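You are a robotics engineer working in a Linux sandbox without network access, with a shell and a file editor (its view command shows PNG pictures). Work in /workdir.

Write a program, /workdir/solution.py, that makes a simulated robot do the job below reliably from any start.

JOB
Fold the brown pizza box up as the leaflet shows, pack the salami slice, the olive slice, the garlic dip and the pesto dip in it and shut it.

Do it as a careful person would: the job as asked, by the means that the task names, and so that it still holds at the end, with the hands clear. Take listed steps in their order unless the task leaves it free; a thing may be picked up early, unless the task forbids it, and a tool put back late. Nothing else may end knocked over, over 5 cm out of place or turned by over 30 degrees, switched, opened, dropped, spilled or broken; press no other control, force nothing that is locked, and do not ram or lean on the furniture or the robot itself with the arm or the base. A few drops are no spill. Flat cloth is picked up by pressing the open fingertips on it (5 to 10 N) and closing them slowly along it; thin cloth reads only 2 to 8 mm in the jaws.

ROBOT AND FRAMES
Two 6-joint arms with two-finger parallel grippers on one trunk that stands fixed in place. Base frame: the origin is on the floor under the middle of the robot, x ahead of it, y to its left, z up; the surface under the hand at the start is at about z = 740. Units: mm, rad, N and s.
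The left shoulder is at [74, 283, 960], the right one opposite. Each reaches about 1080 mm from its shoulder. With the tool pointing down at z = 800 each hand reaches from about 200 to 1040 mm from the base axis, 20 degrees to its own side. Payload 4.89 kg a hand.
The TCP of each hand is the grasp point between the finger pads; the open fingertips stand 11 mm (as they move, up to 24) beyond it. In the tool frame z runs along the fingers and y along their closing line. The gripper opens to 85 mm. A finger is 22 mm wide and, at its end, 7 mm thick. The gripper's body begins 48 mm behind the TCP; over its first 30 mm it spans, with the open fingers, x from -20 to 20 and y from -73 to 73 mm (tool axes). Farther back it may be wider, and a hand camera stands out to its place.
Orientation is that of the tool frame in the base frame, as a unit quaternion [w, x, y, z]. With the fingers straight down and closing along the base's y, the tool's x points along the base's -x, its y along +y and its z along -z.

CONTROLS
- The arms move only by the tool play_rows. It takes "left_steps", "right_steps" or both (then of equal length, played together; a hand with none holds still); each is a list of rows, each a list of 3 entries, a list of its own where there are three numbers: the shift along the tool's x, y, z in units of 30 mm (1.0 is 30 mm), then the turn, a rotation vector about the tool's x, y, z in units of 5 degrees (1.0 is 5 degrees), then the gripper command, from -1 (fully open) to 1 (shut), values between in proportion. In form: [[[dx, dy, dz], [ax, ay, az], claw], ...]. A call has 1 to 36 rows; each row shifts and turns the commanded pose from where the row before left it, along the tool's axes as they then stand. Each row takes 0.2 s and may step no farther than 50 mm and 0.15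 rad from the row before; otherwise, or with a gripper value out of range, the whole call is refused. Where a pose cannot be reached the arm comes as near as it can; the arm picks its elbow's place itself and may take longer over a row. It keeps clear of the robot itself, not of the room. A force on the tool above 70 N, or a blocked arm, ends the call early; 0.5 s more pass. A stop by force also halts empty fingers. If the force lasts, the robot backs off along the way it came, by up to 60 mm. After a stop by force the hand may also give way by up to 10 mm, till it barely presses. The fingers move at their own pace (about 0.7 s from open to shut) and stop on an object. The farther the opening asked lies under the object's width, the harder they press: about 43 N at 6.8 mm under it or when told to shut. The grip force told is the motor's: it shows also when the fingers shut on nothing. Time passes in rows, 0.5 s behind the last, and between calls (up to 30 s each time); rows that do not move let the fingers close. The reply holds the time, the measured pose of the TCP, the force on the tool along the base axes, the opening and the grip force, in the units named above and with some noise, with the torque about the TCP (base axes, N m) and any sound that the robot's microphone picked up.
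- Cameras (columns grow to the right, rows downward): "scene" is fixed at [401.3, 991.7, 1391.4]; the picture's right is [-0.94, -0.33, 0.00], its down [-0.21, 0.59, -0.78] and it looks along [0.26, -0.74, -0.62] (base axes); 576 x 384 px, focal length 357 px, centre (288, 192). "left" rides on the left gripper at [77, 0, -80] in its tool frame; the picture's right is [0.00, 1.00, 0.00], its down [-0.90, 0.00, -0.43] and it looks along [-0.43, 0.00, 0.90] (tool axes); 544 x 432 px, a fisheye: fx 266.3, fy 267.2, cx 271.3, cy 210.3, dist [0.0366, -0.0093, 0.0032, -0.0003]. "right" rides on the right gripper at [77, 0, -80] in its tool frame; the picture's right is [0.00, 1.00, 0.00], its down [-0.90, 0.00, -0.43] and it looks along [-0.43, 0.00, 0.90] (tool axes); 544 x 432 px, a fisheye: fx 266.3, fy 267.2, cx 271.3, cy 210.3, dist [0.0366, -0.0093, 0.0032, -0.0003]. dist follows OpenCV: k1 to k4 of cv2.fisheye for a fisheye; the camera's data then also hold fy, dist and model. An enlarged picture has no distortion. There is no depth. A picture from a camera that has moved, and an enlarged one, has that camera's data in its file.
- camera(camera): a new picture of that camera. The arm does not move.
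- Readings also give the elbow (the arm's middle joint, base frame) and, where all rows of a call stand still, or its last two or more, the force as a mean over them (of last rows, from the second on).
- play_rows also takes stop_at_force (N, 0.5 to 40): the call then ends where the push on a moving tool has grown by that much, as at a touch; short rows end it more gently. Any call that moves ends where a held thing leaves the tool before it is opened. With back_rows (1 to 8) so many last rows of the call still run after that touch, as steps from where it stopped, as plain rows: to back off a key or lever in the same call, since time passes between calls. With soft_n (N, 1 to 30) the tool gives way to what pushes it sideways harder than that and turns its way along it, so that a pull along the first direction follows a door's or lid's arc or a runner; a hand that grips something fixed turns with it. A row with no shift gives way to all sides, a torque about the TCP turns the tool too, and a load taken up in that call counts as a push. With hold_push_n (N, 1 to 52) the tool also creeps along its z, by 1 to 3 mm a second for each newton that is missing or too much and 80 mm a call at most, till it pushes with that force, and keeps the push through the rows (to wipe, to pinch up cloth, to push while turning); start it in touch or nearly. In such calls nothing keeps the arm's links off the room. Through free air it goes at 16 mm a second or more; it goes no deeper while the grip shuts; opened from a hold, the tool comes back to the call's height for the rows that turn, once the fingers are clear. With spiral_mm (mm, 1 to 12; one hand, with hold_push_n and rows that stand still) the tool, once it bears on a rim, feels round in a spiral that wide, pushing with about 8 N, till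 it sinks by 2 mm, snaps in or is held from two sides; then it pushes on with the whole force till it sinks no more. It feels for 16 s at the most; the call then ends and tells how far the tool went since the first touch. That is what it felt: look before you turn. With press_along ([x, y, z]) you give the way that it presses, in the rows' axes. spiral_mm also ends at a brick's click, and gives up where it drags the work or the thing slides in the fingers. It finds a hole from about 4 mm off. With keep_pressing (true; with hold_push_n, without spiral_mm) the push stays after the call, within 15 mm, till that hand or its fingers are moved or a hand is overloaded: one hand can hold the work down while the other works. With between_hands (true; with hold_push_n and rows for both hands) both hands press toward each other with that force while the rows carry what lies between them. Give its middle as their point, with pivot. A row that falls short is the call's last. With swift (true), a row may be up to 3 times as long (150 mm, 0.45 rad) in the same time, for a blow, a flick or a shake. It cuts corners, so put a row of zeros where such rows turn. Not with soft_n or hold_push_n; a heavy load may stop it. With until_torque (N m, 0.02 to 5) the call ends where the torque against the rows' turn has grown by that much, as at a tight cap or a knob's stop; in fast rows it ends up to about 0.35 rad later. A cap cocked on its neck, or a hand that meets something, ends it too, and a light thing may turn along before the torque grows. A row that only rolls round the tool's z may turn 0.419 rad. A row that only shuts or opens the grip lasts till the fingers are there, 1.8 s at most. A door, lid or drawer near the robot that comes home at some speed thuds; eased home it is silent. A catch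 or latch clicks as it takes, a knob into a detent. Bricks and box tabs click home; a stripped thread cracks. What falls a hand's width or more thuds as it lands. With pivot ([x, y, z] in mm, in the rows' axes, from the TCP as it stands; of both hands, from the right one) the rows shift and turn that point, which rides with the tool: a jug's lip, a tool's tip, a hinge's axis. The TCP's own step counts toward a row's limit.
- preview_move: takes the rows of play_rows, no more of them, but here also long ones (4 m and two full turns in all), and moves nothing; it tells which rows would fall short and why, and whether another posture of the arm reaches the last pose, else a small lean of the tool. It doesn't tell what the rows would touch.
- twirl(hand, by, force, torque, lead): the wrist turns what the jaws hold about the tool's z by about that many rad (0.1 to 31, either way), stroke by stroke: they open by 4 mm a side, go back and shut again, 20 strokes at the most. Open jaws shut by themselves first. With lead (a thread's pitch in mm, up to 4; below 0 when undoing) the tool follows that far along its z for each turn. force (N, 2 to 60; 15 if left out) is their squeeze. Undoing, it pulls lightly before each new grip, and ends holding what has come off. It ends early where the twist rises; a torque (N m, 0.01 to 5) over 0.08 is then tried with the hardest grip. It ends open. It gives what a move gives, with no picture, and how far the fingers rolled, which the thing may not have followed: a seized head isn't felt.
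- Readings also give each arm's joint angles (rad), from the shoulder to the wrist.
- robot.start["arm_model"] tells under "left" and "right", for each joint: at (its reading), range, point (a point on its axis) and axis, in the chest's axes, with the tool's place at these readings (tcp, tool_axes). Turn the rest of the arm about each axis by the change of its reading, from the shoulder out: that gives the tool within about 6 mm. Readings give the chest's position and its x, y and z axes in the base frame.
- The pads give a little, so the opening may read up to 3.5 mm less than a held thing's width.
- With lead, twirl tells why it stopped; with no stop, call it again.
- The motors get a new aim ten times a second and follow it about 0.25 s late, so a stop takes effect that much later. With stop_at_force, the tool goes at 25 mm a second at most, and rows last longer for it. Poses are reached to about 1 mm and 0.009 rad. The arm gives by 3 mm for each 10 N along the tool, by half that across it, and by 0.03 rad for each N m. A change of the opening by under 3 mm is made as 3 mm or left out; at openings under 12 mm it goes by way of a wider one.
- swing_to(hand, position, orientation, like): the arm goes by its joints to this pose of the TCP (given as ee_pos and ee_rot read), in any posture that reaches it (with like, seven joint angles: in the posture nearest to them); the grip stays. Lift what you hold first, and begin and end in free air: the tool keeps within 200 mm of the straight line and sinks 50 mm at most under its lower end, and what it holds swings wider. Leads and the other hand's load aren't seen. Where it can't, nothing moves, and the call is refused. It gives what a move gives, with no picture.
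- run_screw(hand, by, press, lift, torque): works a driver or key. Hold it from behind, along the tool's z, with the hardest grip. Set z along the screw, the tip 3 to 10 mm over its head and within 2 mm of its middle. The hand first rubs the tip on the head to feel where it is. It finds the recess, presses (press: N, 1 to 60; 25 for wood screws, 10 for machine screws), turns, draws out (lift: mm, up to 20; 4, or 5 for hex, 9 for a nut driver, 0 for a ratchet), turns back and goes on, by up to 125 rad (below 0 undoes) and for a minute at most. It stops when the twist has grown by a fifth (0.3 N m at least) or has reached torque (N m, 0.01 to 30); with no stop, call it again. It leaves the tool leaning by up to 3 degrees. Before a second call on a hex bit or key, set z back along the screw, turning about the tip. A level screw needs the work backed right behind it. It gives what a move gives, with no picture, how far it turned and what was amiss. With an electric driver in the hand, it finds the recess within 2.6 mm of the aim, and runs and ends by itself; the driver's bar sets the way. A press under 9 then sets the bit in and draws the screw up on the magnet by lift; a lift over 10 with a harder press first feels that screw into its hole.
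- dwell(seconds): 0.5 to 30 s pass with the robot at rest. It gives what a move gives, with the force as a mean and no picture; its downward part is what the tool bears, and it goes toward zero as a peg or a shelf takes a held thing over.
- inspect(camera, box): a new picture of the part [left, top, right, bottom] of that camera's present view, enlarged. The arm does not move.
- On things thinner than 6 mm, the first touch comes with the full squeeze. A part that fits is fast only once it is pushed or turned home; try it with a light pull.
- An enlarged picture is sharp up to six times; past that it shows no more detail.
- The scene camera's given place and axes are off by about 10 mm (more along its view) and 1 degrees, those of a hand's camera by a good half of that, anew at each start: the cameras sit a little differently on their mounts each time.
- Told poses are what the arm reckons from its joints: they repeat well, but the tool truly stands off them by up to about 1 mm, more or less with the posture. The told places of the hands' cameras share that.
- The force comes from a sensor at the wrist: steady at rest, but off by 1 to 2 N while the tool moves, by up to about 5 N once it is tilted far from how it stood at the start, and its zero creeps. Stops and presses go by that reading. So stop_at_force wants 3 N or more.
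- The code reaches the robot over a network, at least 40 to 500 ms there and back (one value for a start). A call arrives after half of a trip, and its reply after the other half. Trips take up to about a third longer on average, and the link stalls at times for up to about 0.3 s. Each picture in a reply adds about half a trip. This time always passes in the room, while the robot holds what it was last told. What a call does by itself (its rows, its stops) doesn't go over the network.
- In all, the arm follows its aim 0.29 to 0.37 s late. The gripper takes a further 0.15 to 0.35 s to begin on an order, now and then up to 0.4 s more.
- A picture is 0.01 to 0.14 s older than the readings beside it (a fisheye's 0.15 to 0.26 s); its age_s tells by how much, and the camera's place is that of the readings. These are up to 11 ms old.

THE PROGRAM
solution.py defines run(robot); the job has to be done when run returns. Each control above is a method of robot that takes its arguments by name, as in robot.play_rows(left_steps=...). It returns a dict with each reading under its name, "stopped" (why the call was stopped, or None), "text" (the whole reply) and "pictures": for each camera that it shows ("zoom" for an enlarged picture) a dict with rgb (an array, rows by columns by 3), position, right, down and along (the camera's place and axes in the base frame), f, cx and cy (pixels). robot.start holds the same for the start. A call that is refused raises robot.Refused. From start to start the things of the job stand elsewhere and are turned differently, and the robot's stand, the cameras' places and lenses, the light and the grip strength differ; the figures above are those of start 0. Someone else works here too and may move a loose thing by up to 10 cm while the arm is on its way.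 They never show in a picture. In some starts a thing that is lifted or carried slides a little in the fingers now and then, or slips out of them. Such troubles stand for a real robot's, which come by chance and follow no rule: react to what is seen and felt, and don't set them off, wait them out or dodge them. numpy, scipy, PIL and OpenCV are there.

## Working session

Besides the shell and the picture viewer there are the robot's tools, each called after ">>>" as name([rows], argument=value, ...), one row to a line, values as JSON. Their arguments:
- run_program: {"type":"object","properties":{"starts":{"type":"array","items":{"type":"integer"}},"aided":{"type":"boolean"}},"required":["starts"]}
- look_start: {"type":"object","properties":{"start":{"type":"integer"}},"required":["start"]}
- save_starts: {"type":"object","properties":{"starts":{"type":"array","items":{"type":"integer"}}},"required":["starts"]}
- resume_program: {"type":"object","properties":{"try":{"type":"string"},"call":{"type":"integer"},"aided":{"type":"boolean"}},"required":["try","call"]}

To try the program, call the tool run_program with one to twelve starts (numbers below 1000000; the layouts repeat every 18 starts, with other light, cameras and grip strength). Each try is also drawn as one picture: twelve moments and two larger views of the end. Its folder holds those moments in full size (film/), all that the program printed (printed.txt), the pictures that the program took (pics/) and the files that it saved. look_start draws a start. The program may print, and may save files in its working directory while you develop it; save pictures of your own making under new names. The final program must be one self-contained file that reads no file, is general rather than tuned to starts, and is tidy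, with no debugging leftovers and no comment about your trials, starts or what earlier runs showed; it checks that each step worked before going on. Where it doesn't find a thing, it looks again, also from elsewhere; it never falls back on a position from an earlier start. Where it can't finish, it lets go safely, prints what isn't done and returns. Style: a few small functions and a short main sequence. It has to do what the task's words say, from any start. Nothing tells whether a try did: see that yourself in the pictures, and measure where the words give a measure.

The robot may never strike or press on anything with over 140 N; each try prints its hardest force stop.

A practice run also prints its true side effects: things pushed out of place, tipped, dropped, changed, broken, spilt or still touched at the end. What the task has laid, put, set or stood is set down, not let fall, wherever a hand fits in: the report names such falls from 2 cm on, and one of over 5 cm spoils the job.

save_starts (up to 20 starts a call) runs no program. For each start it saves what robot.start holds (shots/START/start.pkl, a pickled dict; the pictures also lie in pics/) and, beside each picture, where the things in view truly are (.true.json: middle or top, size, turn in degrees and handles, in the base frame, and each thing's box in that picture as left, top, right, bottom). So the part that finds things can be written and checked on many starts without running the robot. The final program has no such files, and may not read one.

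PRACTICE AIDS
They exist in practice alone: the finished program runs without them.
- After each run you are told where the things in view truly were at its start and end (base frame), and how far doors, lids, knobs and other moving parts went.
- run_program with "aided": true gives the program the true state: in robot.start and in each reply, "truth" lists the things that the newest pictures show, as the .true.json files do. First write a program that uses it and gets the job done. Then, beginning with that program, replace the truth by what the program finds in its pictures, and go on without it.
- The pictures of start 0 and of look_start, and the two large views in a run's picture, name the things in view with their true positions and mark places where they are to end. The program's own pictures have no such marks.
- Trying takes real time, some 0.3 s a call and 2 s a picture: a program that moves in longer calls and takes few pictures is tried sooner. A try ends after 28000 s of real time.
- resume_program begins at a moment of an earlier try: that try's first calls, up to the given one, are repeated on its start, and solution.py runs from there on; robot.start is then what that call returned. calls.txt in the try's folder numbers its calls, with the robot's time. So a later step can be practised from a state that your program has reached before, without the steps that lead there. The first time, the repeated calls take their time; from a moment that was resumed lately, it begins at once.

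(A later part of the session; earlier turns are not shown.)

>>> run_program(starts=[20,21,23,25,27,29,31,32,34,36,46,53], aided=true)

```text
start 20: the program ran to its end; ended at 759 s after 279 calls; force stops 0; side effects: none; picture: runs/055_start20/film.png
truly, at the start (base frame, mm): brown pizza box middle [755.0, 115.0, 741.0], turned -9.0 degrees; salami slice middle [907.0, -225.0, 760.0], turned 86.0 degrees; brown pizza box inside top [755.0, 117.0, 743.0], turned -9.0 degrees; olive slice middle [826.0, -219.0, 760.0], turned 86.0 degrees; garlic dip middle [740.0, -247.0, 763.0], turned 86.0 degrees; pesto dip middle [705.0, -175.0, 763.0], turned 86.0 degrees; brown pizza box left back ear middle [659.0, 253.0, 741.0], turned to 0.0 degrees (shut 90.0, open 0.0); brown pizza box left lid wing middle [688.0, 371.0, 741.0], turned to 0.0 degrees (shut 90.0, open 0.0); soap valve middle [698.0, -405.0, 752.0], turned -90.0 degrees; brown pizza box back wall middle [774.0, 235.0, 741.0], turned to -0.0 degrees (shut 90.0, open 0.0); brown pizza box lid middle [792.0, 350.0, 741.0], turned to 0.0 degrees (shut 90.0, open 0.0); pump piston middle [798.0, -430.0, 754.0], turned -90.0 degrees; brown pizza box left side middle [639.0, 134.0, 741.0], turned to 0.0 degrees (shut 90.0, open 0.0); pump spring middle [728.0, -475.0, 753.0], turned -90.0 degrees; bristle head middle [628.0, -475.0, 759.0], turned -90.0 degrees; serving board middle [808.0, -217.0, 745.0], turned 86.0 degrees
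truly, at the end (base frame, mm): brown pizza box middle [716.0, 141.0, 741.0], turned 19.0 degrees; salami slice middle [705.0, 102.0, 753.0], turned 19.0 degrees; brown pizza box inside top [716.0, 143.0, 743.0], turned 19.0 degrees; olive slice middle [680.0, 173.0, 753.0], turned 18.0 degrees; garlic dip middle [778.0, 129.0, 756.0], turned 90.0 degrees; pesto dip middle [754.0, 199.0, 756.0], turned 83.0 degrees; brown pizza box wall top middle [746.0, 53.0, 792.0], turned to 87.5 degrees (shut 90.0, open 0.0); brown pizza box lid flap middle [744.0, 60.0, 772.0], turned to 87.4 degrees (shut 90.0, open 0.0); brown pizza box front wall middle [747.0, 49.0, 767.0], turned to 89.4 degrees (shut 90.0, open 0.0); brown pizza box inner wall middle [745.0, 56.0, 767.0], turned to 91.6 degrees (shut 90.0, open 0.0); brown pizza box lid middle [714.0, 148.0, 792.0], turned to 92.2 degrees (shut 90.0, open 0.0); brown pizza box right lid wing middle [796.0, 172.0, 772.0], turned to 93.8 degrees (shut 90.0, open 0.0); brown pizza box right side middle [803.0, 170.0, 767.0], turned to 90.8 degrees (shut 90.0, open 0.0); brown pizza box left lid wing middle [634.0, 117.0, 772.0], turned to 95.5 degrees (shut 90.0, open 0.0); brown pizza box left side middle [630.0, 112.0, 767.0], turned to 90.8 degrees (shut 90.0, open 0.0); brown pizza box back wall middle [685.0, 234.0, 767.0], turned to 87.5 degrees (shut 90.0, open 0.0)
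truly, parts that move: brown pizza box left back ear turns from 90 (shut) to 0 (open) degrees: 0 at the start, -10.4 to 145.3 on the way, 89.5 at the end; brown pizza box left lid wing turns from 90 (shut) to 0 (open) degrees: 0 at the start, -0.1 to 160.2 on the way, 95.5 at the end; brown pizza box back wall turns from 90 (shut) to 0 (open) degrees: -0 at the start, -0 to 90.5 on the way, 87.5 at the end; brown pizza box lid turns from 90 (shut) to 0 (open) degrees: 0 at the start, -0.5 to 92.2 on the way, 92.2 at the end; brown pizza box left side turns from 90 (shut) to 0 (open) degrees: 0 at the start, 0 to 139.6 on the way, 90.8 at the end; brown pizza box right back ear turns from 90 (shut) to 0 (open) degrees: 0 at the start, -7.3 to 145.3 on the way, 89.5 at the end; brown pizza box right side turns from 90 (shut) to 0 (open) degrees: 0 at the start, 0 to 138.1 on the way, 90.8 at the end; brown pizza box right lid wing turns from 90 (shut) to 0 (open) degrees: 0 at the start, 0 to 157.2 on the way, 93.8 at the end

start 21: the program ran to its end; ended at 830 s after 299 calls; force stops 0; side effects: none; picture: runs/055_start21/film.png
truly, at the start (base frame, mm): brown pizza box middle [716.0, 198.0, 741.0], turned 0.0 degrees; salami slice middle [622.0, -218.0, 760.0], turned -64.0 degrees; brown pizza box inside top [716.0, 200.0, 743.0], turned 0.0 degrees; olive slice middle [696.0, -182.0, 760.0], turned -64.0 degrees; garlic dip middle [755.0, -114.0, 763.0], turned -64.0 degrees; pesto dip middle [822.0, -159.0, 763.0], turned -64.0 degrees; serving board middle [712.0, -174.0, 745.0], turned -64.0 degrees; brown pizza box left side middle [599.0, 198.0, 741.0], turned to 0.0 degrees (shut 90.0, open 0.0); soap valve middle [648.0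, -355.0, 752.0], turned -90.0 degrees; brown pizza box left back ear middle [599.0, 319.0, 741.0], turned to 0.0 degrees (shut 90.0, open 0.0); brown pizza box left front ear middle [600.0, 76.0, 741.0], turned to -0.0 degrees (shut 90.0, open 0.0); bristle head middle [578.0, -425.0, 759.0], turned -90.0 degrees; pump piston middle [748.0, -380.0, 754.0], turned -90.0 degrees; pump spring middle [678.0, -425.0, 753.0], turned -90.0 degrees; brown pizza box back wall middle [716.0, 320.0, 741.0], turned to -0.0 degrees (shut 90.0, open 0.0); brown pizza box front wall middle [716.0, 77.0, 741.0], turned to -0.0 degrees (shut 90.0, open 0.0)
truly, at the end (base frame, mm): brown pizza box middle [664.0, 154.0, 741.0], turned 17.0 degrees; salami slice middle [654.0, 115.0, 753.0], turned 17.0 degrees; brown pizza box inside top [663.0, 156.0, 743.0], turned 17.0 degrees; olive slice middle [630.0, 187.0, 753.0], turned 17.0 degrees; garlic dip middle [725.0, 140.0, 756.0], turned -70.0 degrees; pesto dip middle [702.0, 209.0, 756.0], turned -38.0 degrees; brown pizza box wall top middle [691.0, 64.0, 792.0], turned to 87.3 degrees (shut 90.0, open 0.0); brown pizza box lid flap middle [689.0, 72.0, 771.0], turned to 87.3 degrees (shut 90.0, open 0.0); brown pizza box front wall middle [692.0, 61.0, 767.0], turned to 89.4 degrees (shut 90.0, open 0.0); brown pizza box inner wall middle [690.0, 68.0, 767.0], turned to 91.8 degrees (shut 90.0, open 0.0); brown pizza box lid middle [661.0, 161.0, 792.0], turned to 92.4 degrees (shut 90.0, open 0.0); brown pizza box right lid wing middle [744.0, 183.0, 772.0], turned to 94.0 degrees (shut 90.0, open 0.0); brown pizza box right side middle [751.0, 181.0, 767.0], turned to 89.3 degrees (shut 90.0, open 0.0); brown pizza box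 left lid wing middle [579.0, 132.0, 772.0], turned to 88.1 degrees (shut 90.0, open 0.0); brown pizza box left side middle [576.0, 127.0, 767.0], turned to 90.6 degrees (shut 90.0, open 0.0); serving board middle [712.0, -174.0, 745.0], turned -64.0 degrees
truly, parts that move: brown pizza box left side turns from 90 (shut) to 0 (open) degrees: 0 at the start, 0 to 139.4 on the way, 90.6 at the end; brown pizza box left back ear turns from 90 (shut) to 0 (open) degrees: 0 at the start, -10 to 144.9 on the way, 89.5 at the end; brown pizza box left front ear turns from 90 (shut) to 0 (open) degrees: -0 at the start, -10 to 146.1 on the way, 89.6 at the end; brown pizza box back wall turns from 90 (shut) to 0 (open) degrees: -0 at the start, -0 to 90.5 on the way, 87.5 at the end; brown pizza box front wall turns from 90 (shut) to 0 (open) degrees: -0 at the start, -0.1 to 90.6 on the way, 89.4 at the end; brown pizza box right back ear turns from 90 (shut) to 0 (open) degrees: 0 at the start, -7.1 to 144.6 on the way, 89.4 at the end; brown pizza box lid turns from 90 (shut) to 0 (open) degrees: 0 at the start, -0.6 to 92.4 on the way, 92.4 at the end; brown pizza box right side turns from 90 (shut) to 0 (open) degrees: 0 at the start, 0 to 138 on the way, 89.3 at the end

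start 23: the program ran to its end; ended at 778 s after 280 calls; force stops 0; side effects: none; picture: runs/055_start23/film.png
truly, at the start (base frame, mm): brown pizza box middle [804.0, 150.0, 741.0], turned -6.0 degrees; salami slice middle [952.0, -218.0, 760.0], turned 77.0 degrees; brown pizza box inside top [804.0, 152.0, 743.0], turned -6.0 degrees; olive slice middle [873.0, -199.0, 760.0], turned 77.0 degrees; garlic dip middle [784.0, -215.0, 763.0], turned 77.0 degrees; pesto dip middle [760.0, -138.0, 763.0], turned 77.0 degrees; brown pizza box left back ear middle [700.0, 282.0, 741.0], turned to 0.0 degrees (shut 90.0, open 0.0); brown pizza box left side middle [688.0, 162.0, 741.0], turned to 0.0 degrees (shut 90.0, open 0.0); brown pizza box left lid wing middle [721.0, 401.0, 741.0], turned to 0.0 degrees (shut 90.0, open 0.0); soap valve middle [748.0, -405.0, 752.0], turned -90.0 degrees; bristle head middle [678.0, -475.0, 759.0], turned -90.0 degrees; brown pizza box back wall middle [816.0, 272.0, 741.0], turned to -0.0 degrees (shut 90.0, open 0.0); pump spring middle [778.0, -475.0, 753.0], turned -90.0 degrees; brown pizza box left front ear middle [676.0, 40.0, 741.0], turned to -0.0 degrees (shut 90.0, open 0.0); serving board middle [855.0, -195.0, 745.0], turned 77.0 degrees; pump piston middle [848.0, -430.0, 754.0], turned -90.0 degrees
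truly, at the end (base frame, mm): brown pizza box middle [765.0, 134.0, 741.0], turned 20.0 degrees; salami slice middle [755.0, 95.0, 753.0], turned 21.0 degrees; brown pizza box inside top [764.0, 136.0, 743.0], turned 20.0 degrees; olive slice middle [729.0, 165.0, 753.0], turned 21.0 degrees; garlic dip middle [828.0, 122.0, 756.0], turned 82.0 degrees; pesto dip middle [799.0, 192.0, 756.0], turned 77.0 degrees; brown pizza box wall top middle [798.0, 46.0, 792.0], turned to 87.2 degrees (shut 90.0, open 0.0); brown pizza box lid flap middle [795.0, 54.0, 772.0], turned to 87.4 degrees (shut 90.0, open 0.0); brown pizza box front wall middle [799.0, 43.0, 767.0], turned to 89.4 degrees (shut 90.0, open 0.0); brown pizza box inner wall middle [796.0, 50.0, 767.0], turned to 92.0 degrees (shut 90.0, open 0.0); brown pizza box lid middle [762.0, 141.0, 792.0], turned to 92.2 degrees (shut 90.0, open 0.0); brown pizza box right lid wing middle [844.0, 168.0, 772.0], turned to 92.5 degrees (shut 90.0, open 0.0); brown pizza box right side middle [851.0, 166.0, 767.0], turned to 89.7 degrees (shut 90.0, open 0.0); brown pizza box left lid wing middle [683.0, 108.0, 772.0], turned to 92.2 degrees (shut 90.0, open 0.0); brown pizza box left side middle [679.0, 102.0, 767.0], turned to 90.7 degrees (shut 90.0, open 0.0); serving board middle [855.0, -195.0, 745.0], turned 77.0 degrees
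truly, parts that move: brown pizza box left back ear turns from 90 (shut) to 0 (open) degrees: 0 at the start, -8.6 to 144.8 on the way, 89.5 at the end; brown pizza box left side turns from 90 (shut) to 0 (open) degrees: 0 at the start, 0 to 138.7 on the way, 90.7 at the end; brown pizza box left lid wing turns from 90 (shut) to 0 (open) degrees: 0 at the start, 0 to 154.6 on the way, 92.2 at the end; brown pizza box back wall turns from 90 (shut) to 0 (open) degrees: -0 at the start, -0 to 90.5 on the way, 87.4 at the end; brown pizza box left front ear turns from 90 (shut) to 0 (open) degrees: -0 at the start, -8.6 to 151.1 on the way, 89.6 at the end; brown pizza box right back ear turns from 90 (shut) to 0 (open) degrees: 0 at the start, -4.5 to 142.4 on the way, 89.4 at the end; brown pizza box right side turns from 90 (shut) to 0 (open) degrees: 0 at the start, 0 to 136.8 on the way, 89.7 at the end; brown pizza box lid turns from 90 (shut) to 0 (open) degrees: 0 at the start, -0.5 to 92.2 on the way, 92.2 at the end

start 25: the program ran to its end; ended at 800 s after 278 calls; force stops 0; side effects: none; picture: runs/055_start25/film.png
truly, at the start (base frame, mm): brown pizza box middle [743.0, 178.0, 741.0], turned -4.0 degrees; salami slice middle [906.0, -225.0, 760.0], turned 70.0 degrees; brown pizza box inside top [743.0, 180.0, 743.0], turned -4.0 degrees; olive slice middle [829.0, -197.0, 760.0], turned 70.0 degrees; garlic dip middle [739.0, -202.0, 763.0], turned 70.0 degrees; pesto dip middle [725.0, -122.0, 763.0], turned 70.0 degrees; soap valve middle [698.0, -355.0, 752.0], turned -90.0 degrees; pump piston middle [798.0, -380.0, 754.0], turned -90.0 degrees; pump spring middle [728.0, -425.0, 753.0], turned -90.0 degrees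; bristle head middle [628.0, -425.0, 759.0], turned -90.0 degrees; serving board middle [812.0, -191.0, 745.0], turned 70.0 degrees; brown pizza box left back ear middle [634.0, 307.0, 741.0], turned to 0.0 degrees (shut 90.0, open 0.0); brown pizza box left side middle [627.0, 186.0, 741.0], turned to 0.0 degrees (shut 90.0, open 0.0); brown pizza box back wall middle [751.0, 300.0, 741.0], turned to -0.0 degrees (shut 90.0, open 0.0); brown pizza box left lid wing middle [652.0, 426.0, 741.0], turned to 0.0 degrees (shut 90.0, open 0.0); brush stand middle [708.0, -540.0, 751.0], turned -90.0 degrees
truly, at the end (base frame, mm): brown pizza box middle [712.0, 145.0, 741.0], turned 19.0 degrees; salami slice middle [699.0, 108.0, 753.0], turned 20.0 degrees; brown pizza box inside top [711.0, 147.0, 743.0], turned 19.0 degrees; olive slice middle [673.0, 176.0, 753.0], turned 20.0 degrees; garlic dip middle [772.0, 134.0, 756.0], turned 73.0 degrees; pesto dip middle [747.0, 203.0, 756.0], turned 66.0 degrees; brown pizza box wall top middle [743.0, 57.0, 792.0], turned to 87.0 degrees (shut 90.0, open 0.0); brown pizza box lid flap middle [740.0, 65.0, 773.0], turned to 87.6 degrees (shut 90.0, open 0.0); brown pizza box front wall middle [744.0, 54.0, 767.0], turned to 89.4 degrees (shut 90.0, open 0.0); brown pizza box inner wall middle [741.0, 61.0, 767.0], turned to 92.2 degrees (shut 90.0, open 0.0); brown pizza box lid middle [709.0, 152.0, 792.0], turned to 92.0 degrees (shut 90.0, open 0.0); brown pizza box right lid wing middle [791.0, 177.0, 773.0], turned to 94.5 degrees (shut 90.0, open 0.0); brown pizza box right side middle [798.0, 176.0, 767.0], turned to 89.9 degrees (shut 90.0, open 0.0); brown pizza box left lid wing middle [631.0, 121.0, 773.0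], turned to 96.5 degrees (shut 90.0, open 0.0); brown pizza box left side middle [625.0, 115.0, 767.0], turned to 90.0 degrees (shut 90.0, open 0.0); serving board middle [812.0, -191.0, 745.0], turned 70.0 degrees
truly, parts that move: brown pizza box left back ear turns from 90 (shut) to 0 (open) degrees: 0 at the start, -8.5 to 142.5 on the way, 89.4 at the end; brown pizza box left side turns from 90 (shut) to 0 (open) degrees: 0 at the start, 0 to 138.7 on the way, 90 at the end; brown pizza box back wall turns from 90 (shut) to 0 (open) degrees: -0 at the start, -0 to 90.5 on the way, 87.4 at the end; brown pizza box left lid wing turns from 90 (shut) to 0 (open) degrees: 0 at the start, 0 to 161.9 on the way, 96.5 at the end; brown pizza box right back ear turns from 90 (shut) to 0 (open) degrees: 0 at the start, -7.1 to 143.8 on the way, 89.4 at the end; brown pizza box lid turns from 90 (shut) to 0 (open) degrees: 0 at the start, -0.5 to 92 on the way, 92 at the end; brown pizza box right lid wing turns from 90 (shut) to 0 (open) degrees: 0 at the start, 0 to 158.3 on the way, 94.5 at the end; brown pizza box lid flap turns from 90 (shut) to 0 (open) degrees: 0 at the start, 0 to 112.8 on the way, 87.6 at the end

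start 27: the program ran to its end; ended at 752 s after 280 calls; force stops 0; side effects: none; picture: runs/055_start27/film.png
truly, at the start (base frame, mm): brown pizza box middle [826.0, 96.0, 741.0], turned -9.0 degrees; salami slice middle [723.0, -188.0, 760.0], turned -87.0 degrees; brown pizza box inside top [827.0, 98.0, 743.0], turned -9.0 degrees; olive slice middle [805.0, -184.0, 760.0], turned -87.0 degrees; garlic dip middle [886.0, -145.0, 763.0], turned -87.0 degrees; pesto dip middle [929.0, -213.0, 763.0], turned -87.0 degrees; soap valve middle [748.0, -405.0, 752.0], turned -90.0 degrees; bristle head middle [678.0, -475.0, 759.0], turned -90.0 degrees; pump spring middle [778.0, -475.0, 753.0], turned -90.0 degrees; pump piston middle [848.0, -430.0, 754.0], turned -90.0 degrees; serving board middle [823.0, -183.0, 745.0], turned -87.0 degrees; brush stand middle [758.0, -590.0, 751.0], turned -90.0 degrees; brown pizza box left side middle [711.0, 115.0, 741.0], turned to 0.0 degrees (shut 90.0, open 0.0); brown pizza box left back ear middle [731.0, 235.0, 741.0], turned to 0.0 degrees (shut 90.0, open 0.0); brown pizza box left front ear middle [692.0, -6.0, 741.0], turned to -0.0 degrees (shut 90.0, open 0.0); brown pizza box inner wall middle [798.0, -80.0, 741.0], turned to 0.0 degrees (shut 90.0, open 0.0)
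truly, at the end (base frame, mm): brown pizza box middle [764.0, 136.0, 741.0], turned 21.0 degrees; salami slice middle [754.0, 96.0, 753.0], turned -159.0 degrees; brown pizza box inside top [764.0, 137.0, 743.0], turned 21.0 degrees; olive slice middle [729.0, 165.0, 753.0], turned -159.0 degrees; garlic dip middle [826.0, 124.0, 756.0], turned -84.0 degrees; pesto dip middle [797.0, 193.0, 756.0], turned -80.0 degrees; brown pizza box wall top middle [798.0, 48.0, 792.0], turned to 87.4 degrees (shut 90.0, open 0.0); brown pizza box lid flap middle [795.0, 56.0, 772.0], turned to 87.5 degrees (shut 90.0, open 0.0); brown pizza box front wall middle [799.0, 45.0, 767.0], turned to 89.4 degrees (shut 90.0, open 0.0); brown pizza box inner wall middle [796.0, 52.0, 767.0], turned to 91.7 degrees (shut 90.0, open 0.0); brown pizza box lid middle [762.0, 142.0, 792.0], turned to 92.0 degrees (shut 90.0, open 0.0); brown pizza box right lid wing middle [843.0, 169.0, 773.0], turned to 93.5 degrees (shut 90.0, open 0.0); brown pizza box right side middle [850.0, 168.0, 767.0], turned to 89.6 degrees (shut 90.0, open 0.0); brown pizza box left lid wing middle [683.0, 108.0, 773.0], turned to 93.5 degrees (shut 90.0, open 0.0); brown pizza box left side middle [679.0, 103.0, 767.0], turned to 89.6 degrees (shut 90.0, open 0.0); leaflet middle [1066.0, 85.0, 885.0], turned -89.0 degrees
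truly, parts that move: brown pizza box left side turns from 90 (shut) to 0 (open) degrees: 0 at the start, 0 to 138 on the way, 89.6 at the end; brown pizza box left back ear turns from 90 (shut) to 0 (open) degrees: 0 at the start, -7 to 142.7 on the way, 89.4 at the end; brown pizza box left front ear turns from 90 (shut) to 0 (open) degrees: -0 at the start, -7.1 to 143.4 on the way, 89.6 at the end; brown pizza box inner wall turns from 90 (shut) to 0 (open) degrees: 0 at the start, 0 to 108.9 on the way, 91.7 at the end; brown pizza box back wall turns from 90 (shut) to 0 (open) degrees: -0 at the start, -0 to 90.5 on the way, 87.4 at the end; brown pizza box right back ear turns from 90 (shut) to 0 (open) degrees: 0 at the start, -4.5 to 143.2 on the way, 89.4 at the end; brown pizza box lid turns from 90 (shut) to 0 (open) degrees: 0 at the start, -0.5 to 92 on the way, 92 at the end; brown pizza box right side turns from 90 (shut) to 0 (open) degrees: 0 at the start, 0 to 136.8 on the way, 89.6 at the end

start 29: the program ran to its end; ended at 787 s after 279 calls; force stops 0; side effects: none; picture: runs/055_start29/film.png
truly, at the start (base frame, mm): brown pizza box middle [745.0, 134.0, 741.0], turned 14.0 degrees; salami slice middle [934.0, -213.0, 760.0], turned 78.0 degrees; brown pizza box inside top [744.0, 136.0, 743.0], turned 14.0 degrees; olive slice middle [854.0, -195.0, 760.0], turned 78.0 degrees; garlic dip middle [766.0, -212.0, 763.0], turned 78.0 degrees; pesto dip middle [741.0, -135.0, 763.0], turned 78.0 degrees; brown pizza box left side middle [631.0, 107.0, 741.0], turned to 0.0 degrees (shut 90.0, open 0.0); brown pizza box left back ear middle [603.0, 225.0, 741.0], turned to 0.0 degrees (shut 90.0, open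 0.0); brown pizza box back wall middle [716.0, 253.0, 741.0], turned to -0.0 degrees (shut 90.0, open 0.0); brown pizza box left front ear middle [660.0, -12.0, 741.0], turned to -0.0 degrees (shut 90.0, open 0.0); brown pizza box left lid wing middle [585.0, 344.0, 741.0], turned to 0.0 degrees (shut 90.0, open 0.0); brown pizza box front wall middle [773.0, 16.0, 741.0], turned to -0.0 degrees (shut 90.0, open 0.0); brown pizza box lid middle [689.0, 366.0, 741.0], turned to 0.0 degrees (shut 90.0, open 0.0); brown pizza box right side middle [858.0, 162.0, 741.0], turned to 0.0 degrees (shut 90.0, open 0.0); brown pizza box right back ear middle [830.0, 279.0, 741.0], turned to 0.0 degrees (shut 90.0, open 0.0); brown pizza box wall top middle [780.0, -12.0, 741.0], turned to -0.0 degrees (shut 90.0, open 0.0)
truly, at the end (base frame, mm): brown pizza box middle [719.0, 142.0, 741.0], turned 19.0 degrees; salami slice middle [707.0, 103.0, 753.0], turned 18.0 degrees; brown pizza box inside top [718.0, 144.0, 743.0], turned 19.0 degrees; olive slice middle [683.0, 173.0, 753.0], turned 19.0 degrees; garlic dip middle [780.0, 128.0, 756.0], turned 80.0 degrees; pesto dip middle [756.0, 199.0, 756.0], turned 74.0 degrees; brown pizza box wall top middle [748.0, 54.0, 792.0], turned to 87.5 degrees (shut 90.0, open 0.0); brown pizza box lid flap middle [746.0, 62.0, 772.0], turned to 87.3 degrees (shut 90.0, open 0.0); brown pizza box front wall middle [749.0, 51.0, 767.0], turned to 89.4 degrees (shut 90.0, open 0.0); brown pizza box inner wall middle [747.0, 57.0, 767.0], turned to 91.6 degrees (shut 90.0, open 0.0); brown pizza box lid middle [716.0, 149.0, 792.0], turned to 92.3 degrees (shut 90.0, open 0.0); brown pizza box right lid wing middle [798.0, 173.0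, 772.0], turned to 96.0 degrees (shut 90.0, open 0.0); brown pizza box right side middle [805.0, 171.0, 767.0], turned to 90.4 degrees (shut 90.0, open 0.0); brown pizza box left lid wing middle [636.0, 119.0, 772.0], turned to 94.4 degrees (shut 90.0, open 0.0); brown pizza box left side middle [632.0, 113.0, 767.0], turned to 89.9 degrees (shut 90.0, open 0.0); serving board middle [837.0, -192.0, 745.0], turned 78.0 degrees
truly, parts that move: brown pizza box left side turns from 90 (shut) to 0 (open) degrees: 0 at the start, 0 to 138.6 on the way, 89.9 at the end; brown pizza box left back ear turns from 90 (shut) to 0 (open) degrees: 0 at the start, -8.4 to 143.7 on the way, 89.4 at the end; brown pizza box back wall turns from 90 (shut) to 0 (open) degrees: -0 at the start, -0.1 to 90.5 on the way, 87.5 at the end; brown pizza box left front ear turns from 90 (shut) to 0 (open) degrees: -0 at the start, -8.4 to 144.4 on the way, 89.6 at the end; brown pizza box left lid wing turns from 90 (shut) to 0 (open) degrees: 0 at the start, 0 to 158.3 on the way, 94.4 at the end; brown pizza box front wall turns from 90 (shut) to 0 (open) degrees: -0 at the start, -0.1 to 90.6 on the way, 89.4 at the end; brown pizza box lid turns from 90 (shut) to 0 (open) degrees: 0 at the start, -0.5 to 92.3 on the way, 92.3 at the end; brown pizza box right side turns from 90 (shut) to 0 (open) degrees: 0 at the start, 0 to 139.3 on the way, 90.4 at the end

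start 31: the program ran to its end; ended at 822 s after 286 calls; force stops 0; side effects: none; picture: runs/055_start31/film.png
truly, at the start (base frame, mm): brown pizza box middle [695.0, 209.0, 741.0], turned 14.0 degrees; salami slice middle [739.0, -192.0, 760.0], turned -62.0 degrees; brown pizza box inside top [695.0, 211.0, 743.0], turned 14.0 degrees; olive slice middle [811.0, -153.0, 760.0], turned -62.0 degrees; garlic dip middle [868.0, -83.0, 763.0], turned -62.0 degrees; pesto dip middle [936.0, -126.0, 763.0], turned -62.0 degrees; brown pizza box back wall middle [666.0, 328.0, 741.0], turned to -0.0 degrees (shut 90.0, open 0.0); brown pizza box right back ear middle [779.0, 355.0, 741.0], turned to 0.0 degrees (shut 90.0, open 0.0); soap valve middle [648.0, -305.0, 752.0], turned -90.0 degrees; brown pizza box right side middle [809.0, 238.0, 741.0], turned to 0.0 degrees (shut 90.0, open 0.0); bristle head middle [578.0, -375.0, 759.0], turned -90.0 degrees; leaflet middle [963.0, 203.0, 885.0], turned -92.0 degrees; pump spring middle [678.0, -375.0, 753.0], turned -90.0 degrees; brown pizza box lid middle [638.0, 441.0, 741.0], turned to 0.0 degrees (shut 90.0, open 0.0); brown pizza box right lid wing middle [741.0, 470.0, 741.0], turned to 0.0 degrees (shut 90.0, open 0.0); brown pizza box left back ear middle [553.0, 299.0, 741.0], turned to 0.0 degrees (shut 90.0, open 0.0)
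truly, at the end (base frame, mm): brown pizza box middle [660.0, 157.0, 741.0], turned 16.0 degrees; salami slice middle [646.0, 119.0, 753.0], turned 17.0 degrees; brown pizza box inside top [660.0, 159.0, 743.0], turned 16.0 degrees; olive slice middle [626.0, 189.0, 753.0], turned 16.0 degrees; garlic dip middle [718.0, 140.0, 756.0], turned -68.0 degrees; pesto dip middle [698.0, 211.0, 756.0], turned -64.0 degrees; brown pizza box wall top middle [687.0, 68.0, 792.0], turned to 87.2 degrees (shut 90.0, open 0.0); brown pizza box lid flap middle [685.0, 76.0, 772.0], turned to 87.5 degrees (shut 90.0, open 0.0); brown pizza box front wall middle [688.0, 64.0, 767.0], turned to 89.4 degrees (shut 90.0, open 0.0); brown pizza box inner wall middle [686.0, 71.0, 767.0], turned to 92.0 degrees (shut 90.0, open 0.0); brown pizza box lid middle [658.0, 164.0, 792.0], turned to 92.1 degrees (shut 90.0, open 0.0); brown pizza box right lid wing middle [744.0, 186.0, 773.0], turned to 88.0 degrees (shut 90.0, open 0.0); brown pizza box right side middle [748.0, 183.0, 767.0], turned to 90.4 degrees (shut 90.0, open 0.0); brown pizza box left lid wing middle [577.0, 136.0, 773.0], turned to 93.0 degrees (shut 90.0, open 0.0); brown pizza box left side middle [573.0, 131.0, 767.0], turned to 90.3 degrees (shut 90.0, open 0.0); serving board middle [827.0, -145.0, 745.0], turned -62.0 degrees
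truly, parts that move: brown pizza box back wall turns from 90 (shut) to 0 (open) degrees: -0 at the start, -0.1 to 90.5 on the way, 87.4 at the end; brown pizza box right back ear turns from 90 (shut) to 0 (open) degrees: 0 at the start, -5.1 to 144.4 on the way, 89.5 at the end; brown pizza box right side turns from 90 (shut) to 0 (open) degrees: 0 at the start, 0 to 137 on the way, 90.4 at the end; brown pizza box lid turns from 90 (shut) to 0 (open) degrees: 0 at the start, -0.5 to 92.1 on the way, 92.1 at the end; brown pizza box right lid wing turns from 90 (shut) to 0 (open) degrees: 0 at the start, 0 to 155.8 on the way, 88 at the end; brown pizza box left back ear turns from 90 (shut) to 0 (open) degrees: 0 at the start, -9.2 to 144 on the way, 89.5 at the end; brown pizza box left side turns from 90 (shut) to 0 (open) degrees: 0 at the start, 0 to 139 on the way, 90.3 at the end; brown pizza box left lid wing turns from 90 (shut) to 0 (open) degrees: 0 at the start, -0.2 to 156.9 on the way, 93 at the end

start 32: the program ran to its end; ended at 798 s after 272 calls; force stops 0; side effects: none; picture: runs/055_start32/film.png
truly, at the start (base frame, mm): brown pizza box middle [681.0, 118.0, 741.0], turned 3.0 degrees; salami slice middle [756.0, -167.0, 760.0], turned 175.0 degrees; brown pizza box inside top [681.0, 120.0, 743.0], turned 3.0 degrees; olive slice middle [749.0, -249.0, 760.0], turned 175.0 degrees; garlic dip middle [776.0, -335.0, 763.0], turned 175.0 degrees; pesto dip middle [703.0, -368.0, 763.0], turned 175.0 degrees; brown pizza box left side middle [564.0, 113.0, 741.0], turned to 0.0 degrees (shut 90.0, open 0.0); brown pizza box left back ear middle [558.0, 234.0, 741.0], turned to 0.0 degrees (shut 90.0, open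 0.0); soap valve middle [648.0, -405.0, 752.0], turned -90.0 degrees; bristle head middle [578.0, -475.0, 759.0], turned -90.0 degrees; brown pizza box back wall middle [674.0, 240.0, 741.0], turned to -0.0 degrees (shut 90.0, open 0.0); brown pizza box left front ear middle [571.0, -10.0, 741.0], turned to -0.0 degrees (shut 90.0, open 0.0); pump spring middle [678.0, -475.0, 753.0], turned -90.0 degrees; serving board middle [747.0, -267.0, 745.0], turned 175.0 degrees; brown pizza box left lid wing middle [562.0, 354.0, 741.0], turned to 0.0 degrees (shut 90.0, open 0.0); pump piston middle [748.0, -430.0, 754.0], turned -90.0 degrees
truly, at the end (base frame, mm): brown pizza box middle [666.0, 156.0, 741.0], turned 16.0 degrees; salami slice middle [653.0, 117.0, 753.0], turned -164.0 degrees; brown pizza box inside top [665.0, 157.0, 743.0], turned 16.0 degrees; olive slice middle [634.0, 189.0, 753.0], turned -164.0 degrees; garlic dip middle [727.0, 139.0, 756.0], turned -175.0 degrees; pesto dip middle [708.0, 210.0, 756.0], turned -175.0 degrees; brown pizza box wall top middle [692.0, 66.0, 792.0], turned to 87.5 degrees (shut 90.0, open 0.0); brown pizza box lid flap middle [690.0, 74.0, 771.0], turned to 87.2 degrees (shut 90.0, open 0.0); brown pizza box front wall middle [693.0, 63.0, 767.0], turned to 89.4 degrees (shut 90.0, open 0.0); brown pizza box inner wall middle [691.0, 69.0, 767.0], turned to 91.7 degrees (shut 90.0, open 0.0); brown pizza box lid middle [664.0, 162.0, 792.0], turned to 92.4 degrees (shut 90.0, open 0.0); brown pizza box right lid wing middle [748.0, 184.0, 772.0], turned to 88.8 degrees (shut 90.0, open 0.0); brown pizza box right side middle [753.0, 181.0, 767.0], turned to 90.0 degrees (shut 90.0, open 0.0); brown pizza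 box left lid wing middle [582.0, 135.0, 772.0], turned to 93.3 degrees (shut 90.0, open 0.0); brown pizza box left side middle [578.0, 130.0, 767.0], turned to 90.4 degrees (shut 90.0, open 0.0); leaflet middle [964.0, 124.0, 885.0], turned -88.0 degrees
truly, parts that move: brown pizza box left side turns from 90 (shut) to 0 (open) degrees: 0 at the start, 0 to 139.3 on the way, 90.4 at the end; brown pizza box left back ear turns from 90 (shut) to 0 (open) degrees: 0 at the start, -9.7 to 143.7 on the way, 89.5 at the end; brown pizza box back wall turns from 90 (shut) to 0 (open) degrees: -0 at the start, -0 to 90.5 on the way, 87.5 at the end; brown pizza box left front ear turns from 90 (shut) to 0 (open) degrees: -0 at the start, -9.8 to 146.4 on the way, 89.6 at the end; brown pizza box left lid wing turns from 90 (shut) to 0 (open) degrees: 0 at the start, 0 to 157.1 on the way, 93.3 at the end; brown pizza box right back ear turns from 90 (shut) to 0 (open) degrees: 0 at the start, -7.7 to 143.2 on the way, 89.4 at the end; brown pizza box right side turns from 90 (shut) to 0 (open) degrees: 0 at the start, 0 to 138.3 on the way, 90 at the end; brown pizza box lid turns from 90 (shut) to 0 (open) degrees: 0 at the start, -0.5 to 92.4 on the way, 92.4 at the end

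start 34: the program ran to its end; ended at 788 s after 305 calls; force stops 0; side effects: none; picture: runs/055_start34/film.png
truly, at the start (base frame, mm): brown pizza box middle [747.0, 289.0, 741.0], turned 4.0 degrees; salami slice middle [700.0, -42.0, 760.0], turned -100.0 degrees; brown pizza box inside top [747.0, 291.0, 743.0], turned 4.0 degrees; olive slice middle [781.0, -56.0, 760.0], turned -100.0 degrees; garlic dip middle [869.0, -36.0, 763.0], turned -100.0 degrees; pesto dip middle [896.0, -112.0, 763.0], turned -100.0 degrees; brown pizza box back wall middle [739.0, 411.0, 741.0], turned to -0.0 degrees (shut 90.0, open 0.0); brown pizza box left back ear middle [622.0, 402.0, 741.0], turned to 0.0 degrees (shut 90.0, open 0.0); brown pizza box left side middle [631.0, 281.0, 741.0], turned to 0.0 degrees (shut 90.0, open 0.0); brown pizza box lid middle [730.0, 527.0, 741.0], turned to 0.0 degrees (shut 90.0, open 0.0); brown pizza box left lid wing middle [624.0, 523.0, 741.0], turned to 0.0 degrees (shut 90.0, open 0.0); brown pizza box right back ear middle [855.0, 418.0, 741.0], turned to 0.0 degrees (shut 90.0, open 0.0); brown pizza box right side middle [864.0, 298.0, 741.0], turned to 0.0 degrees (shut 90.0, open 0.0); leaflet middle [973.0, 296.0, 885.0], turned -90.0 degrees; brown pizza box right lid wing middle [837.0, 538.0, 741.0], turned to 0.0 degrees (shut 90.0, open 0.0); brown pizza box front wall middle [756.0, 168.0, 741.0], turned to -0.0 degrees (shut 90.0, open 0.0)
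truly, at the end (base frame, mm): brown pizza box middle [664.0, 179.0, 741.0], turned 17.0 degrees; salami slice middle [652.0, 141.0, 753.0], turned -163.0 degrees; brown pizza box inside top [663.0, 181.0, 743.0], turned 17.0 degrees; olive slice middle [630.0, 211.0, 753.0], turned -163.0 degrees; garlic dip middle [725.0, 163.0, 756.0], turned -108.0 degrees; pesto dip middle [703.0, 233.0, 756.0], turned -87.0 degrees; brown pizza box wall top middle [691.0, 90.0, 792.0], turned to 87.7 degrees (shut 90.0, open 0.0); brown pizza box lid flap middle [688.0, 98.0, 771.0], turned to 87.3 degrees (shut 90.0, open 0.0); brown pizza box front wall middle [692.0, 87.0, 767.0], turned to 89.4 degrees (shut 90.0, open 0.0); brown pizza box inner wall middle [689.0, 93.0, 767.0], turned to 91.5 degrees (shut 90.0, open 0.0); brown pizza box left front ear middle [631.0, 72.0, 767.0], turned to 89.6 degrees (shut 90.0, open 0.0); brown pizza box lid middle [662.0, 186.0, 792.0], turned to 92.3 degrees (shut 90.0, open 0.0); brown pizza box right lid wing middle [744.0, 207.0, 772.0], turned to 95.2 degrees (shut 90.0, open 0.0); serving board middle [798.0, -59.0, 745.0], turned -100.0 degrees; brown pizza box right side middle [752.0, 206.0, 767.0], turned to 89.2 degrees (shut 90.0, open 0.0); brown pizza box left lid wing middle [580.0, 158.0, 772.0], turned to 93.4 degrees (shut 90.0, open 0.0)
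truly, parts that move: brown pizza box back wall turns from 90 (shut) to 0 (open) degrees: -0 at the start, -0 to 90.5 on the way, 87.5 at the end; brown pizza box left back ear turns from 90 (shut) to 0 (open) degrees: 0 at the start, -8.6 to 144.1 on the way, 89.4 at the end; brown pizza box left side turns from 90 (shut) to 0 (open) degrees: 0 at the start, 0 to 138.7 on the way, 89.7 at the end; brown pizza box lid turns from 90 (shut) to 0 (open) degrees: 0 at the start, -0.5 to 92.3 on the way, 92.3 at the end; brown pizza box left lid wing turns from 90 (shut) to 0 (open) degrees: 0 at the start, 0 to 156.4 on the way, 93.4 at the end; brown pizza box right back ear turns from 90 (shut) to 0 (open) degrees: 0 at the start, -7.9 to 142.6 on the way, 89.5 at the end; brown pizza box right side turns from 90 (shut) to 0 (open) degrees: 0 at the start, 0 to 138.4 on the way, 89.2 at the end; brown pizza box right lid wing turns from 90 (shut) to 0 (open) degrees: 0 at the start, 0 to 159.9 on the way, 95.2 at the end

start 36: the program ran to its end; ended at 851 s after 298 calls; force stops 0; side effects: none; picture: runs/055_start36/film.png
truly, at the start (base frame, mm): brown pizza box middle [662.0, 275.0, 741.0], turned 18.0 degrees; salami slice middle [921.0, -108.0, 760.0], turned 73.0 degrees; brown pizza box inside top [662.0, 276.0, 743.0], turned 18.0 degrees; olive slice middle [843.0, -83.0, 760.0], turned 73.0 degrees; garlic dip middle [753.0, -92.0, 763.0], turned 73.0 degrees; pesto dip middle [736.0, -13.0, 763.0], turned 73.0 degrees; soap valve middle [598.0, -255.0, 752.0], turned -90.0 degrees; bristle head middle [528.0, -325.0, 759.0], turned -90.0 degrees; pump spring middle [628.0, -325.0, 753.0], turned -90.0 degrees; pump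 piston middle [698.0, -280.0, 754.0], turned -90.0 degrees; brown pizza box left side middle [551.0, 239.0, 741.0], turned to 0.0 degrees (shut 90.0, open 0.0); brown pizza box front wall middle [700.0, 159.0, 741.0], turned to -0.0 degrees (shut 90.0, open 0.0); brown pizza box wall top middle [708.0, 132.0, 741.0], turned to -0.0 degrees (shut 90.0, open 0.0); brown pizza box right side middle [774.0, 310.0, 741.0], turned to 0.0 degrees (shut 90.0, open 0.0); brown pizza box back wall middle [625.0, 391.0, 741.0], turned to -0.0 degrees (shut 90.0, open 0.0); brush stand middle [608.0, -440.0, 751.0], turned -90.0 degrees
truly, at the end (base frame, mm): brown pizza box middle [657.0, 179.0, 741.0], turned 16.0 degrees; salami slice middle [644.0, 142.0, 753.0], turned 17.0 degrees; brown pizza box inside top [657.0, 181.0, 743.0], turned 16.0 degrees; olive slice middle [623.0, 212.0, 753.0], turned 17.0 degrees; garlic dip middle [718.0, 164.0, 756.0], turned 64.0 degrees; pesto dip middle [698.0, 234.0, 756.0], turned 58.0 degrees; brown pizza box wall top middle [683.0, 89.0, 792.0], turned to 86.7 degrees (shut 90.0, open 0.0); brown pizza box lid flap middle [681.0, 97.0, 772.0], turned to 87.5 degrees (shut 90.0, open 0.0); brown pizza box front wall middle [684.0, 86.0, 767.0], turned to 89.4 degrees (shut 90.0, open 0.0); brown pizza box inner wall middle [682.0, 93.0, 767.0], turned to 92.5 degrees (shut 90.0, open 0.0); brown pizza box lid middle [655.0, 186.0, 792.0], turned to 92.2 degrees (shut 90.0, open 0.0); brown pizza box right lid wing middle [738.0, 207.0, 772.0], turned to 94.4 degrees (shut 90.0, open 0.0); brown pizza box right side middle [745.0, 205.0, 767.0], turned to 90.1 degrees (shut 90.0, open 0.0); brown pizza box left lid wing middle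 [576.0, 159.0, 773.0], turned to 99.8 degrees (shut 90.0, open 0.0); brown pizza box left side middle [570.0, 154.0, 767.0], turned to 90.3 degrees (shut 90.0, open 0.0); serving board middle [825.0, -78.0, 745.0], turned 73.0 degrees
truly, parts that move: brown pizza box left side turns from 90 (shut) to 0 (open) degrees: 0 at the start, 0 to 139.3 on the way, 90.3 at the end; brown pizza box front wall turns from 90 (shut) to 0 (open) degrees: -0 at the start, -0.1 to 90.6 on the way, 89.4 at the end; brown pizza box wall top turns from 90 (shut) to 0 (open) degrees: -0 at the start, -0 to 97.3 on the way, 86.7 at the end; brown pizza box right side turns from 90 (shut) to 0 (open) degrees: 0 at the start, 0 to 138.2 on the way, 90.1 at the end; brown pizza box back wall turns from 90 (shut) to 0 (open) degrees: -0 at the start, -0.1 to 90.5 on the way, 87.5 at the end; brown pizza box left front ear turns from 90 (shut) to 0 (open) degrees: -0 at the start, -9.8 to 144.5 on the way, 89.6 at the end; brown pizza box left back ear turns from 90 (shut) to 0 (open) degrees: 0 at the start, -9.7 to 143.6 on the way, 89.5 at the end; brown pizza box right back ear turns from 90 (shut) to 0 (open) degrees: 0 at the start, -7.4 to 144.1 on the way, 89.5 at the end

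start 46: the program ran to its end; ended at 907 s after 316 calls; force stops 0; side effects: none; picture: runs/055_start46/film.png
truly, at the start (base frame, mm): brown pizza box middle [634.0, 182.0, 741.0], turned 9.0 degrees; salami slice middle [797.0, -111.0, 760.0], turned 109.0 degrees; brown pizza box inside top [634.0, 184.0, 743.0], turned 9.0 degrees; olive slice middle [719.0, -137.0, 760.0], turned 109.0 degrees; garlic dip middle [652.0, -197.0, 763.0], turned 109.0 degrees; pesto dip middle [592.0, -144.0, 763.0], turned 109.0 degrees; soap valve middle [598.0, -305.0, 752.0], turned -90.0 degrees; pump spring middle [628.0, -375.0, 753.0], turned -90.0 degrees; bristle head middle [528.0, -375.0, 759.0], turned -90.0 degrees; pump piston middle [698.0, -330.0, 754.0], turned -90.0 degrees; brown pizza box back wall middle [616.0, 303.0, 741.0], turned to -0.0 degrees (shut 90.0, open 0.0); brown pizza box right side middle [749.0, 200.0, 741.0], turned to 0.0 degrees (shut 90.0, open 0.0); brown pizza box left side middle [518.0, 165.0, 741.0], turned to -0.0 degrees (shut 90.0, open 0.0); brown pizza box front wall middle [652.0, 62.0, 741.0], turned to -0.0 degrees (shut 90.0, open 0.0); leaflet middle [907.0, 246.0, 885.0], turned -88.0 degrees; brown pizza box right back ear middle [731.0, 320.0, 741.0], turned to 0.0 degrees (shut 90.0, open 0.0)
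truly, at the end (base frame, mm): brown pizza box middle [660.0, 169.0, 741.0], turned 15.0 degrees; salami slice middle [646.0, 130.0, 753.0], turned 15.0 degrees; brown pizza box inside top [660.0, 171.0, 743.0], turned 15.0 degrees; olive slice middle [628.0, 202.0, 753.0], turned 14.0 degrees; garlic dip middle [721.0, 150.0, 756.0], turned 99.0 degrees; pesto dip middle [704.0, 222.0, 756.0], turned 130.0 degrees; brown pizza box wall top middle [684.0, 79.0, 792.0], turned to 86.5 degrees (shut 90.0, open 0.0); brown pizza box lid flap middle [682.0, 87.0, 773.0], turned to 87.7 degrees (shut 90.0, open 0.0); brown pizza box front wall middle [685.0, 76.0, 767.0], turned to 89.4 degrees (shut 90.0, open 0.0); brown pizza box inner wall middle [683.0, 83.0, 767.0], turned to 92.7 degrees (shut 90.0, open 0.0); brown pizza box lid middle [659.0, 176.0, 793.0], turned to 91.9 degrees (shut 90.0, open 0.0); brown pizza box right lid wing middle [743.0, 195.0, 773.0], turned to 92.7 degrees (shut 90.0, open 0.0); brown pizza box right side middle [749.0, 193.0, 767.0], turned to 90.4 degrees (shut 90.0, open 0.0); brown pizza box left lid wing middle [577.0, 151.0, 773.0], turned to 93.5 degrees (shut 90.0, open 0.0); brown pizza box left side middle [572.0, 146.0, 767.0], turned to 90.4 degrees (shut 90.0, open 0.0); serving board middle [702.0, -143.0, 745.0], turned 109.0 degrees
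truly, parts that move: brown pizza box back wall turns from 90 (shut) to 0 (open) degrees: -0 at the start, -0 to 90.5 on the way, 87.4 at the end; brown pizza box right side turns from 90 (shut) to 0 (open) degrees: 0 at the start, 0 to 137.9 on the way, 90.4 at the end; brown pizza box left side turns from 90 (shut) to 0 (open) degrees: -0 at the start, -0 to 139.2 on the way, 90.4 at the end; brown pizza box front wall turns from 90 (shut) to 0 (open) degrees: -0 at the start, -0.1 to 90.6 on the way, 89.4 at the end; brown pizza box right back ear turns from 90 (shut) to 0 (open) degrees: 0 at the start, -6.8 to 144.3 on the way, 89.5 at the end; brown pizza box left back ear turns from 90 (shut) to 0 (open) degrees: 0 at the start, -9.6 to 144.7 on the way, 89.5 at the end; brown pizza box lid turns from 90 (shut) to 0 (open) degrees: -0 at the start, -0.6 to 91.9 on the way, 91.9 at the end; brown pizza box right lid wing turns from 90 (shut) to 0 (open) degrees: 0 at the start, 0 to 155.4 on the way, 92.7 at the end

start 53: the program ran to its end; ended at 906 s after 295 calls; force stops 0; side effects: none; picture: runs/055_start53/film.png
truly, at the start (base frame, mm): brown pizza box middle [636.0, 145.0, 741.0], turned -10.0 degrees; salami slice middle [616.0, -226.0, 760.0], turned -75.0 degrees; brown pizza box inside top [636.0, 147.0, 743.0], turned -10.0 degrees; olive slice middle [696.0, -205.0, 760.0], turned -75.0 degrees; garlic dip middle [767.0, -150.0, 763.0], turned -75.0 degrees; pesto dip middle [824.0, -207.0, 763.0], turned -75.0 degrees; brown pizza box back wall middle [658.0, 265.0, 741.0], turned to -0.0 degrees (shut 90.0, open 0.0); brown pizza box left back ear middle [543.0, 286.0, 741.0], turned to 0.0 degrees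 (shut 90.0, open 0.0); brown pizza box lid middle [679.0, 380.0, 741.0], turned to 0.0 degrees (shut 90.0, open 0.0); brown pizza box left lid wing middle [574.0, 402.0, 741.0], turned to 0.0 degrees (shut 90.0, open 0.0); brown pizza box left side middle [521.0, 166.0, 741.0], turned to 0.0 degrees (shut 90.0, open 0.0); brown pizza box right back ear middle [772.0, 244.0, 741.0], turned to 0.0 degrees (shut 90.0, open 0.0); soap valve middle [598.0, -405.0, 752.0], turned -90.0 degrees; brown pizza box right lid wing middle [784.0, 364.0, 741.0], turned to 0.0 degrees (shut 90.0, open 0.0); pump piston middle [698.0, -430.0, 754.0], turned -90.0 degrees; brown pizza box right side middle [751.0, 125.0, 741.0], turned to 0.0 degrees (shut 90.0, open 0.0)
truly, at the end (base frame, mm): brown pizza box middle [662.0, 172.0, 741.0], turned 14.0 degrees; salami slice middle [646.0, 135.0, 753.0], turned -166.0 degrees; brown pizza box inside top [661.0, 174.0, 743.0], turned 14.0 degrees; olive slice middle [629.0, 206.0, 753.0], turned -166.0 degrees; garlic dip middle [722.0, 155.0, 756.0], turned -82.0 degrees; pesto dip middle [703.0, 224.0, 756.0], turned -76.0 degrees; brown pizza box wall top middle [685.0, 82.0, 792.0], turned to 86.2 degrees (shut 90.0, open 0.0); brown pizza box lid flap middle [683.0, 90.0, 772.0], turned to 87.5 degrees (shut 90.0, open 0.0); brown pizza box front wall middle [686.0, 78.0, 767.0], turned to 89.4 degrees (shut 90.0, open 0.0); brown pizza box inner wall middle [684.0, 85.0, 767.0], turned to 93.0 degrees (shut 90.0, open 0.0); brown pizza box lid middle [660.0, 179.0, 792.0], turned to 92.0 degrees (shut 90.0, open 0.0); brown pizza box right lid wing middle [744.0, 197.0, 773.0], turned to 94.3 degrees (shut 90.0, open 0.0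); brown pizza box right side middle [750.0, 195.0, 767.0], turned to 90.2 degrees (shut 90.0, open 0.0); brown pizza box left lid wing middle [577.0, 154.0, 773.0], turned to 92.4 degrees (shut 90.0, open 0.0); brown pizza box left side middle [573.0, 150.0, 767.0], turned to 90.0 degrees (shut 90.0, open 0.0); leaflet middle [927.0, 120.0, 885.0], turned -90.0 degrees
truly, parts that move: brown pizza box back wall turns from 90 (shut) to 0 (open) degrees: -0 at the start, -0 to 90.5 on the way, 87.4 at the end; brown pizza box left back ear turns from 90 (shut) to 0 (open) degrees: 0 at the start, -8.6 to 143.5 on the way, 89.4 at the end; brown pizza box lid turns from 90 (shut) to 0 (open) degrees: 0 at the start, -0.5 to 92 on the way, 92 at the end; brown pizza box left lid wing turns from 90 (shut) to 0 (open) degrees: 0 at the start, 0 to 154.7 on the way, 92.4 at the end; brown pizza box left side turns from 90 (shut) to 0 (open) degrees: 0 at the start, 0 to 138.8 on the way, 90 at the end; brown pizza box right back ear turns from 90 (shut) to 0 (open) degrees: 0 at the start, -7 to 143.1 on the way, 89.5 at the end; brown pizza box right lid wing turns from 90 (shut) to 0 (open) degrees: 0 at the start, 0 to 158.2 on the way, 94.3 at the end; brown pizza box right side turns from 90 (shut) to 0 (open) degrees: 0 at the start, 0 to 138 on the way, 90.2 at the end
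```

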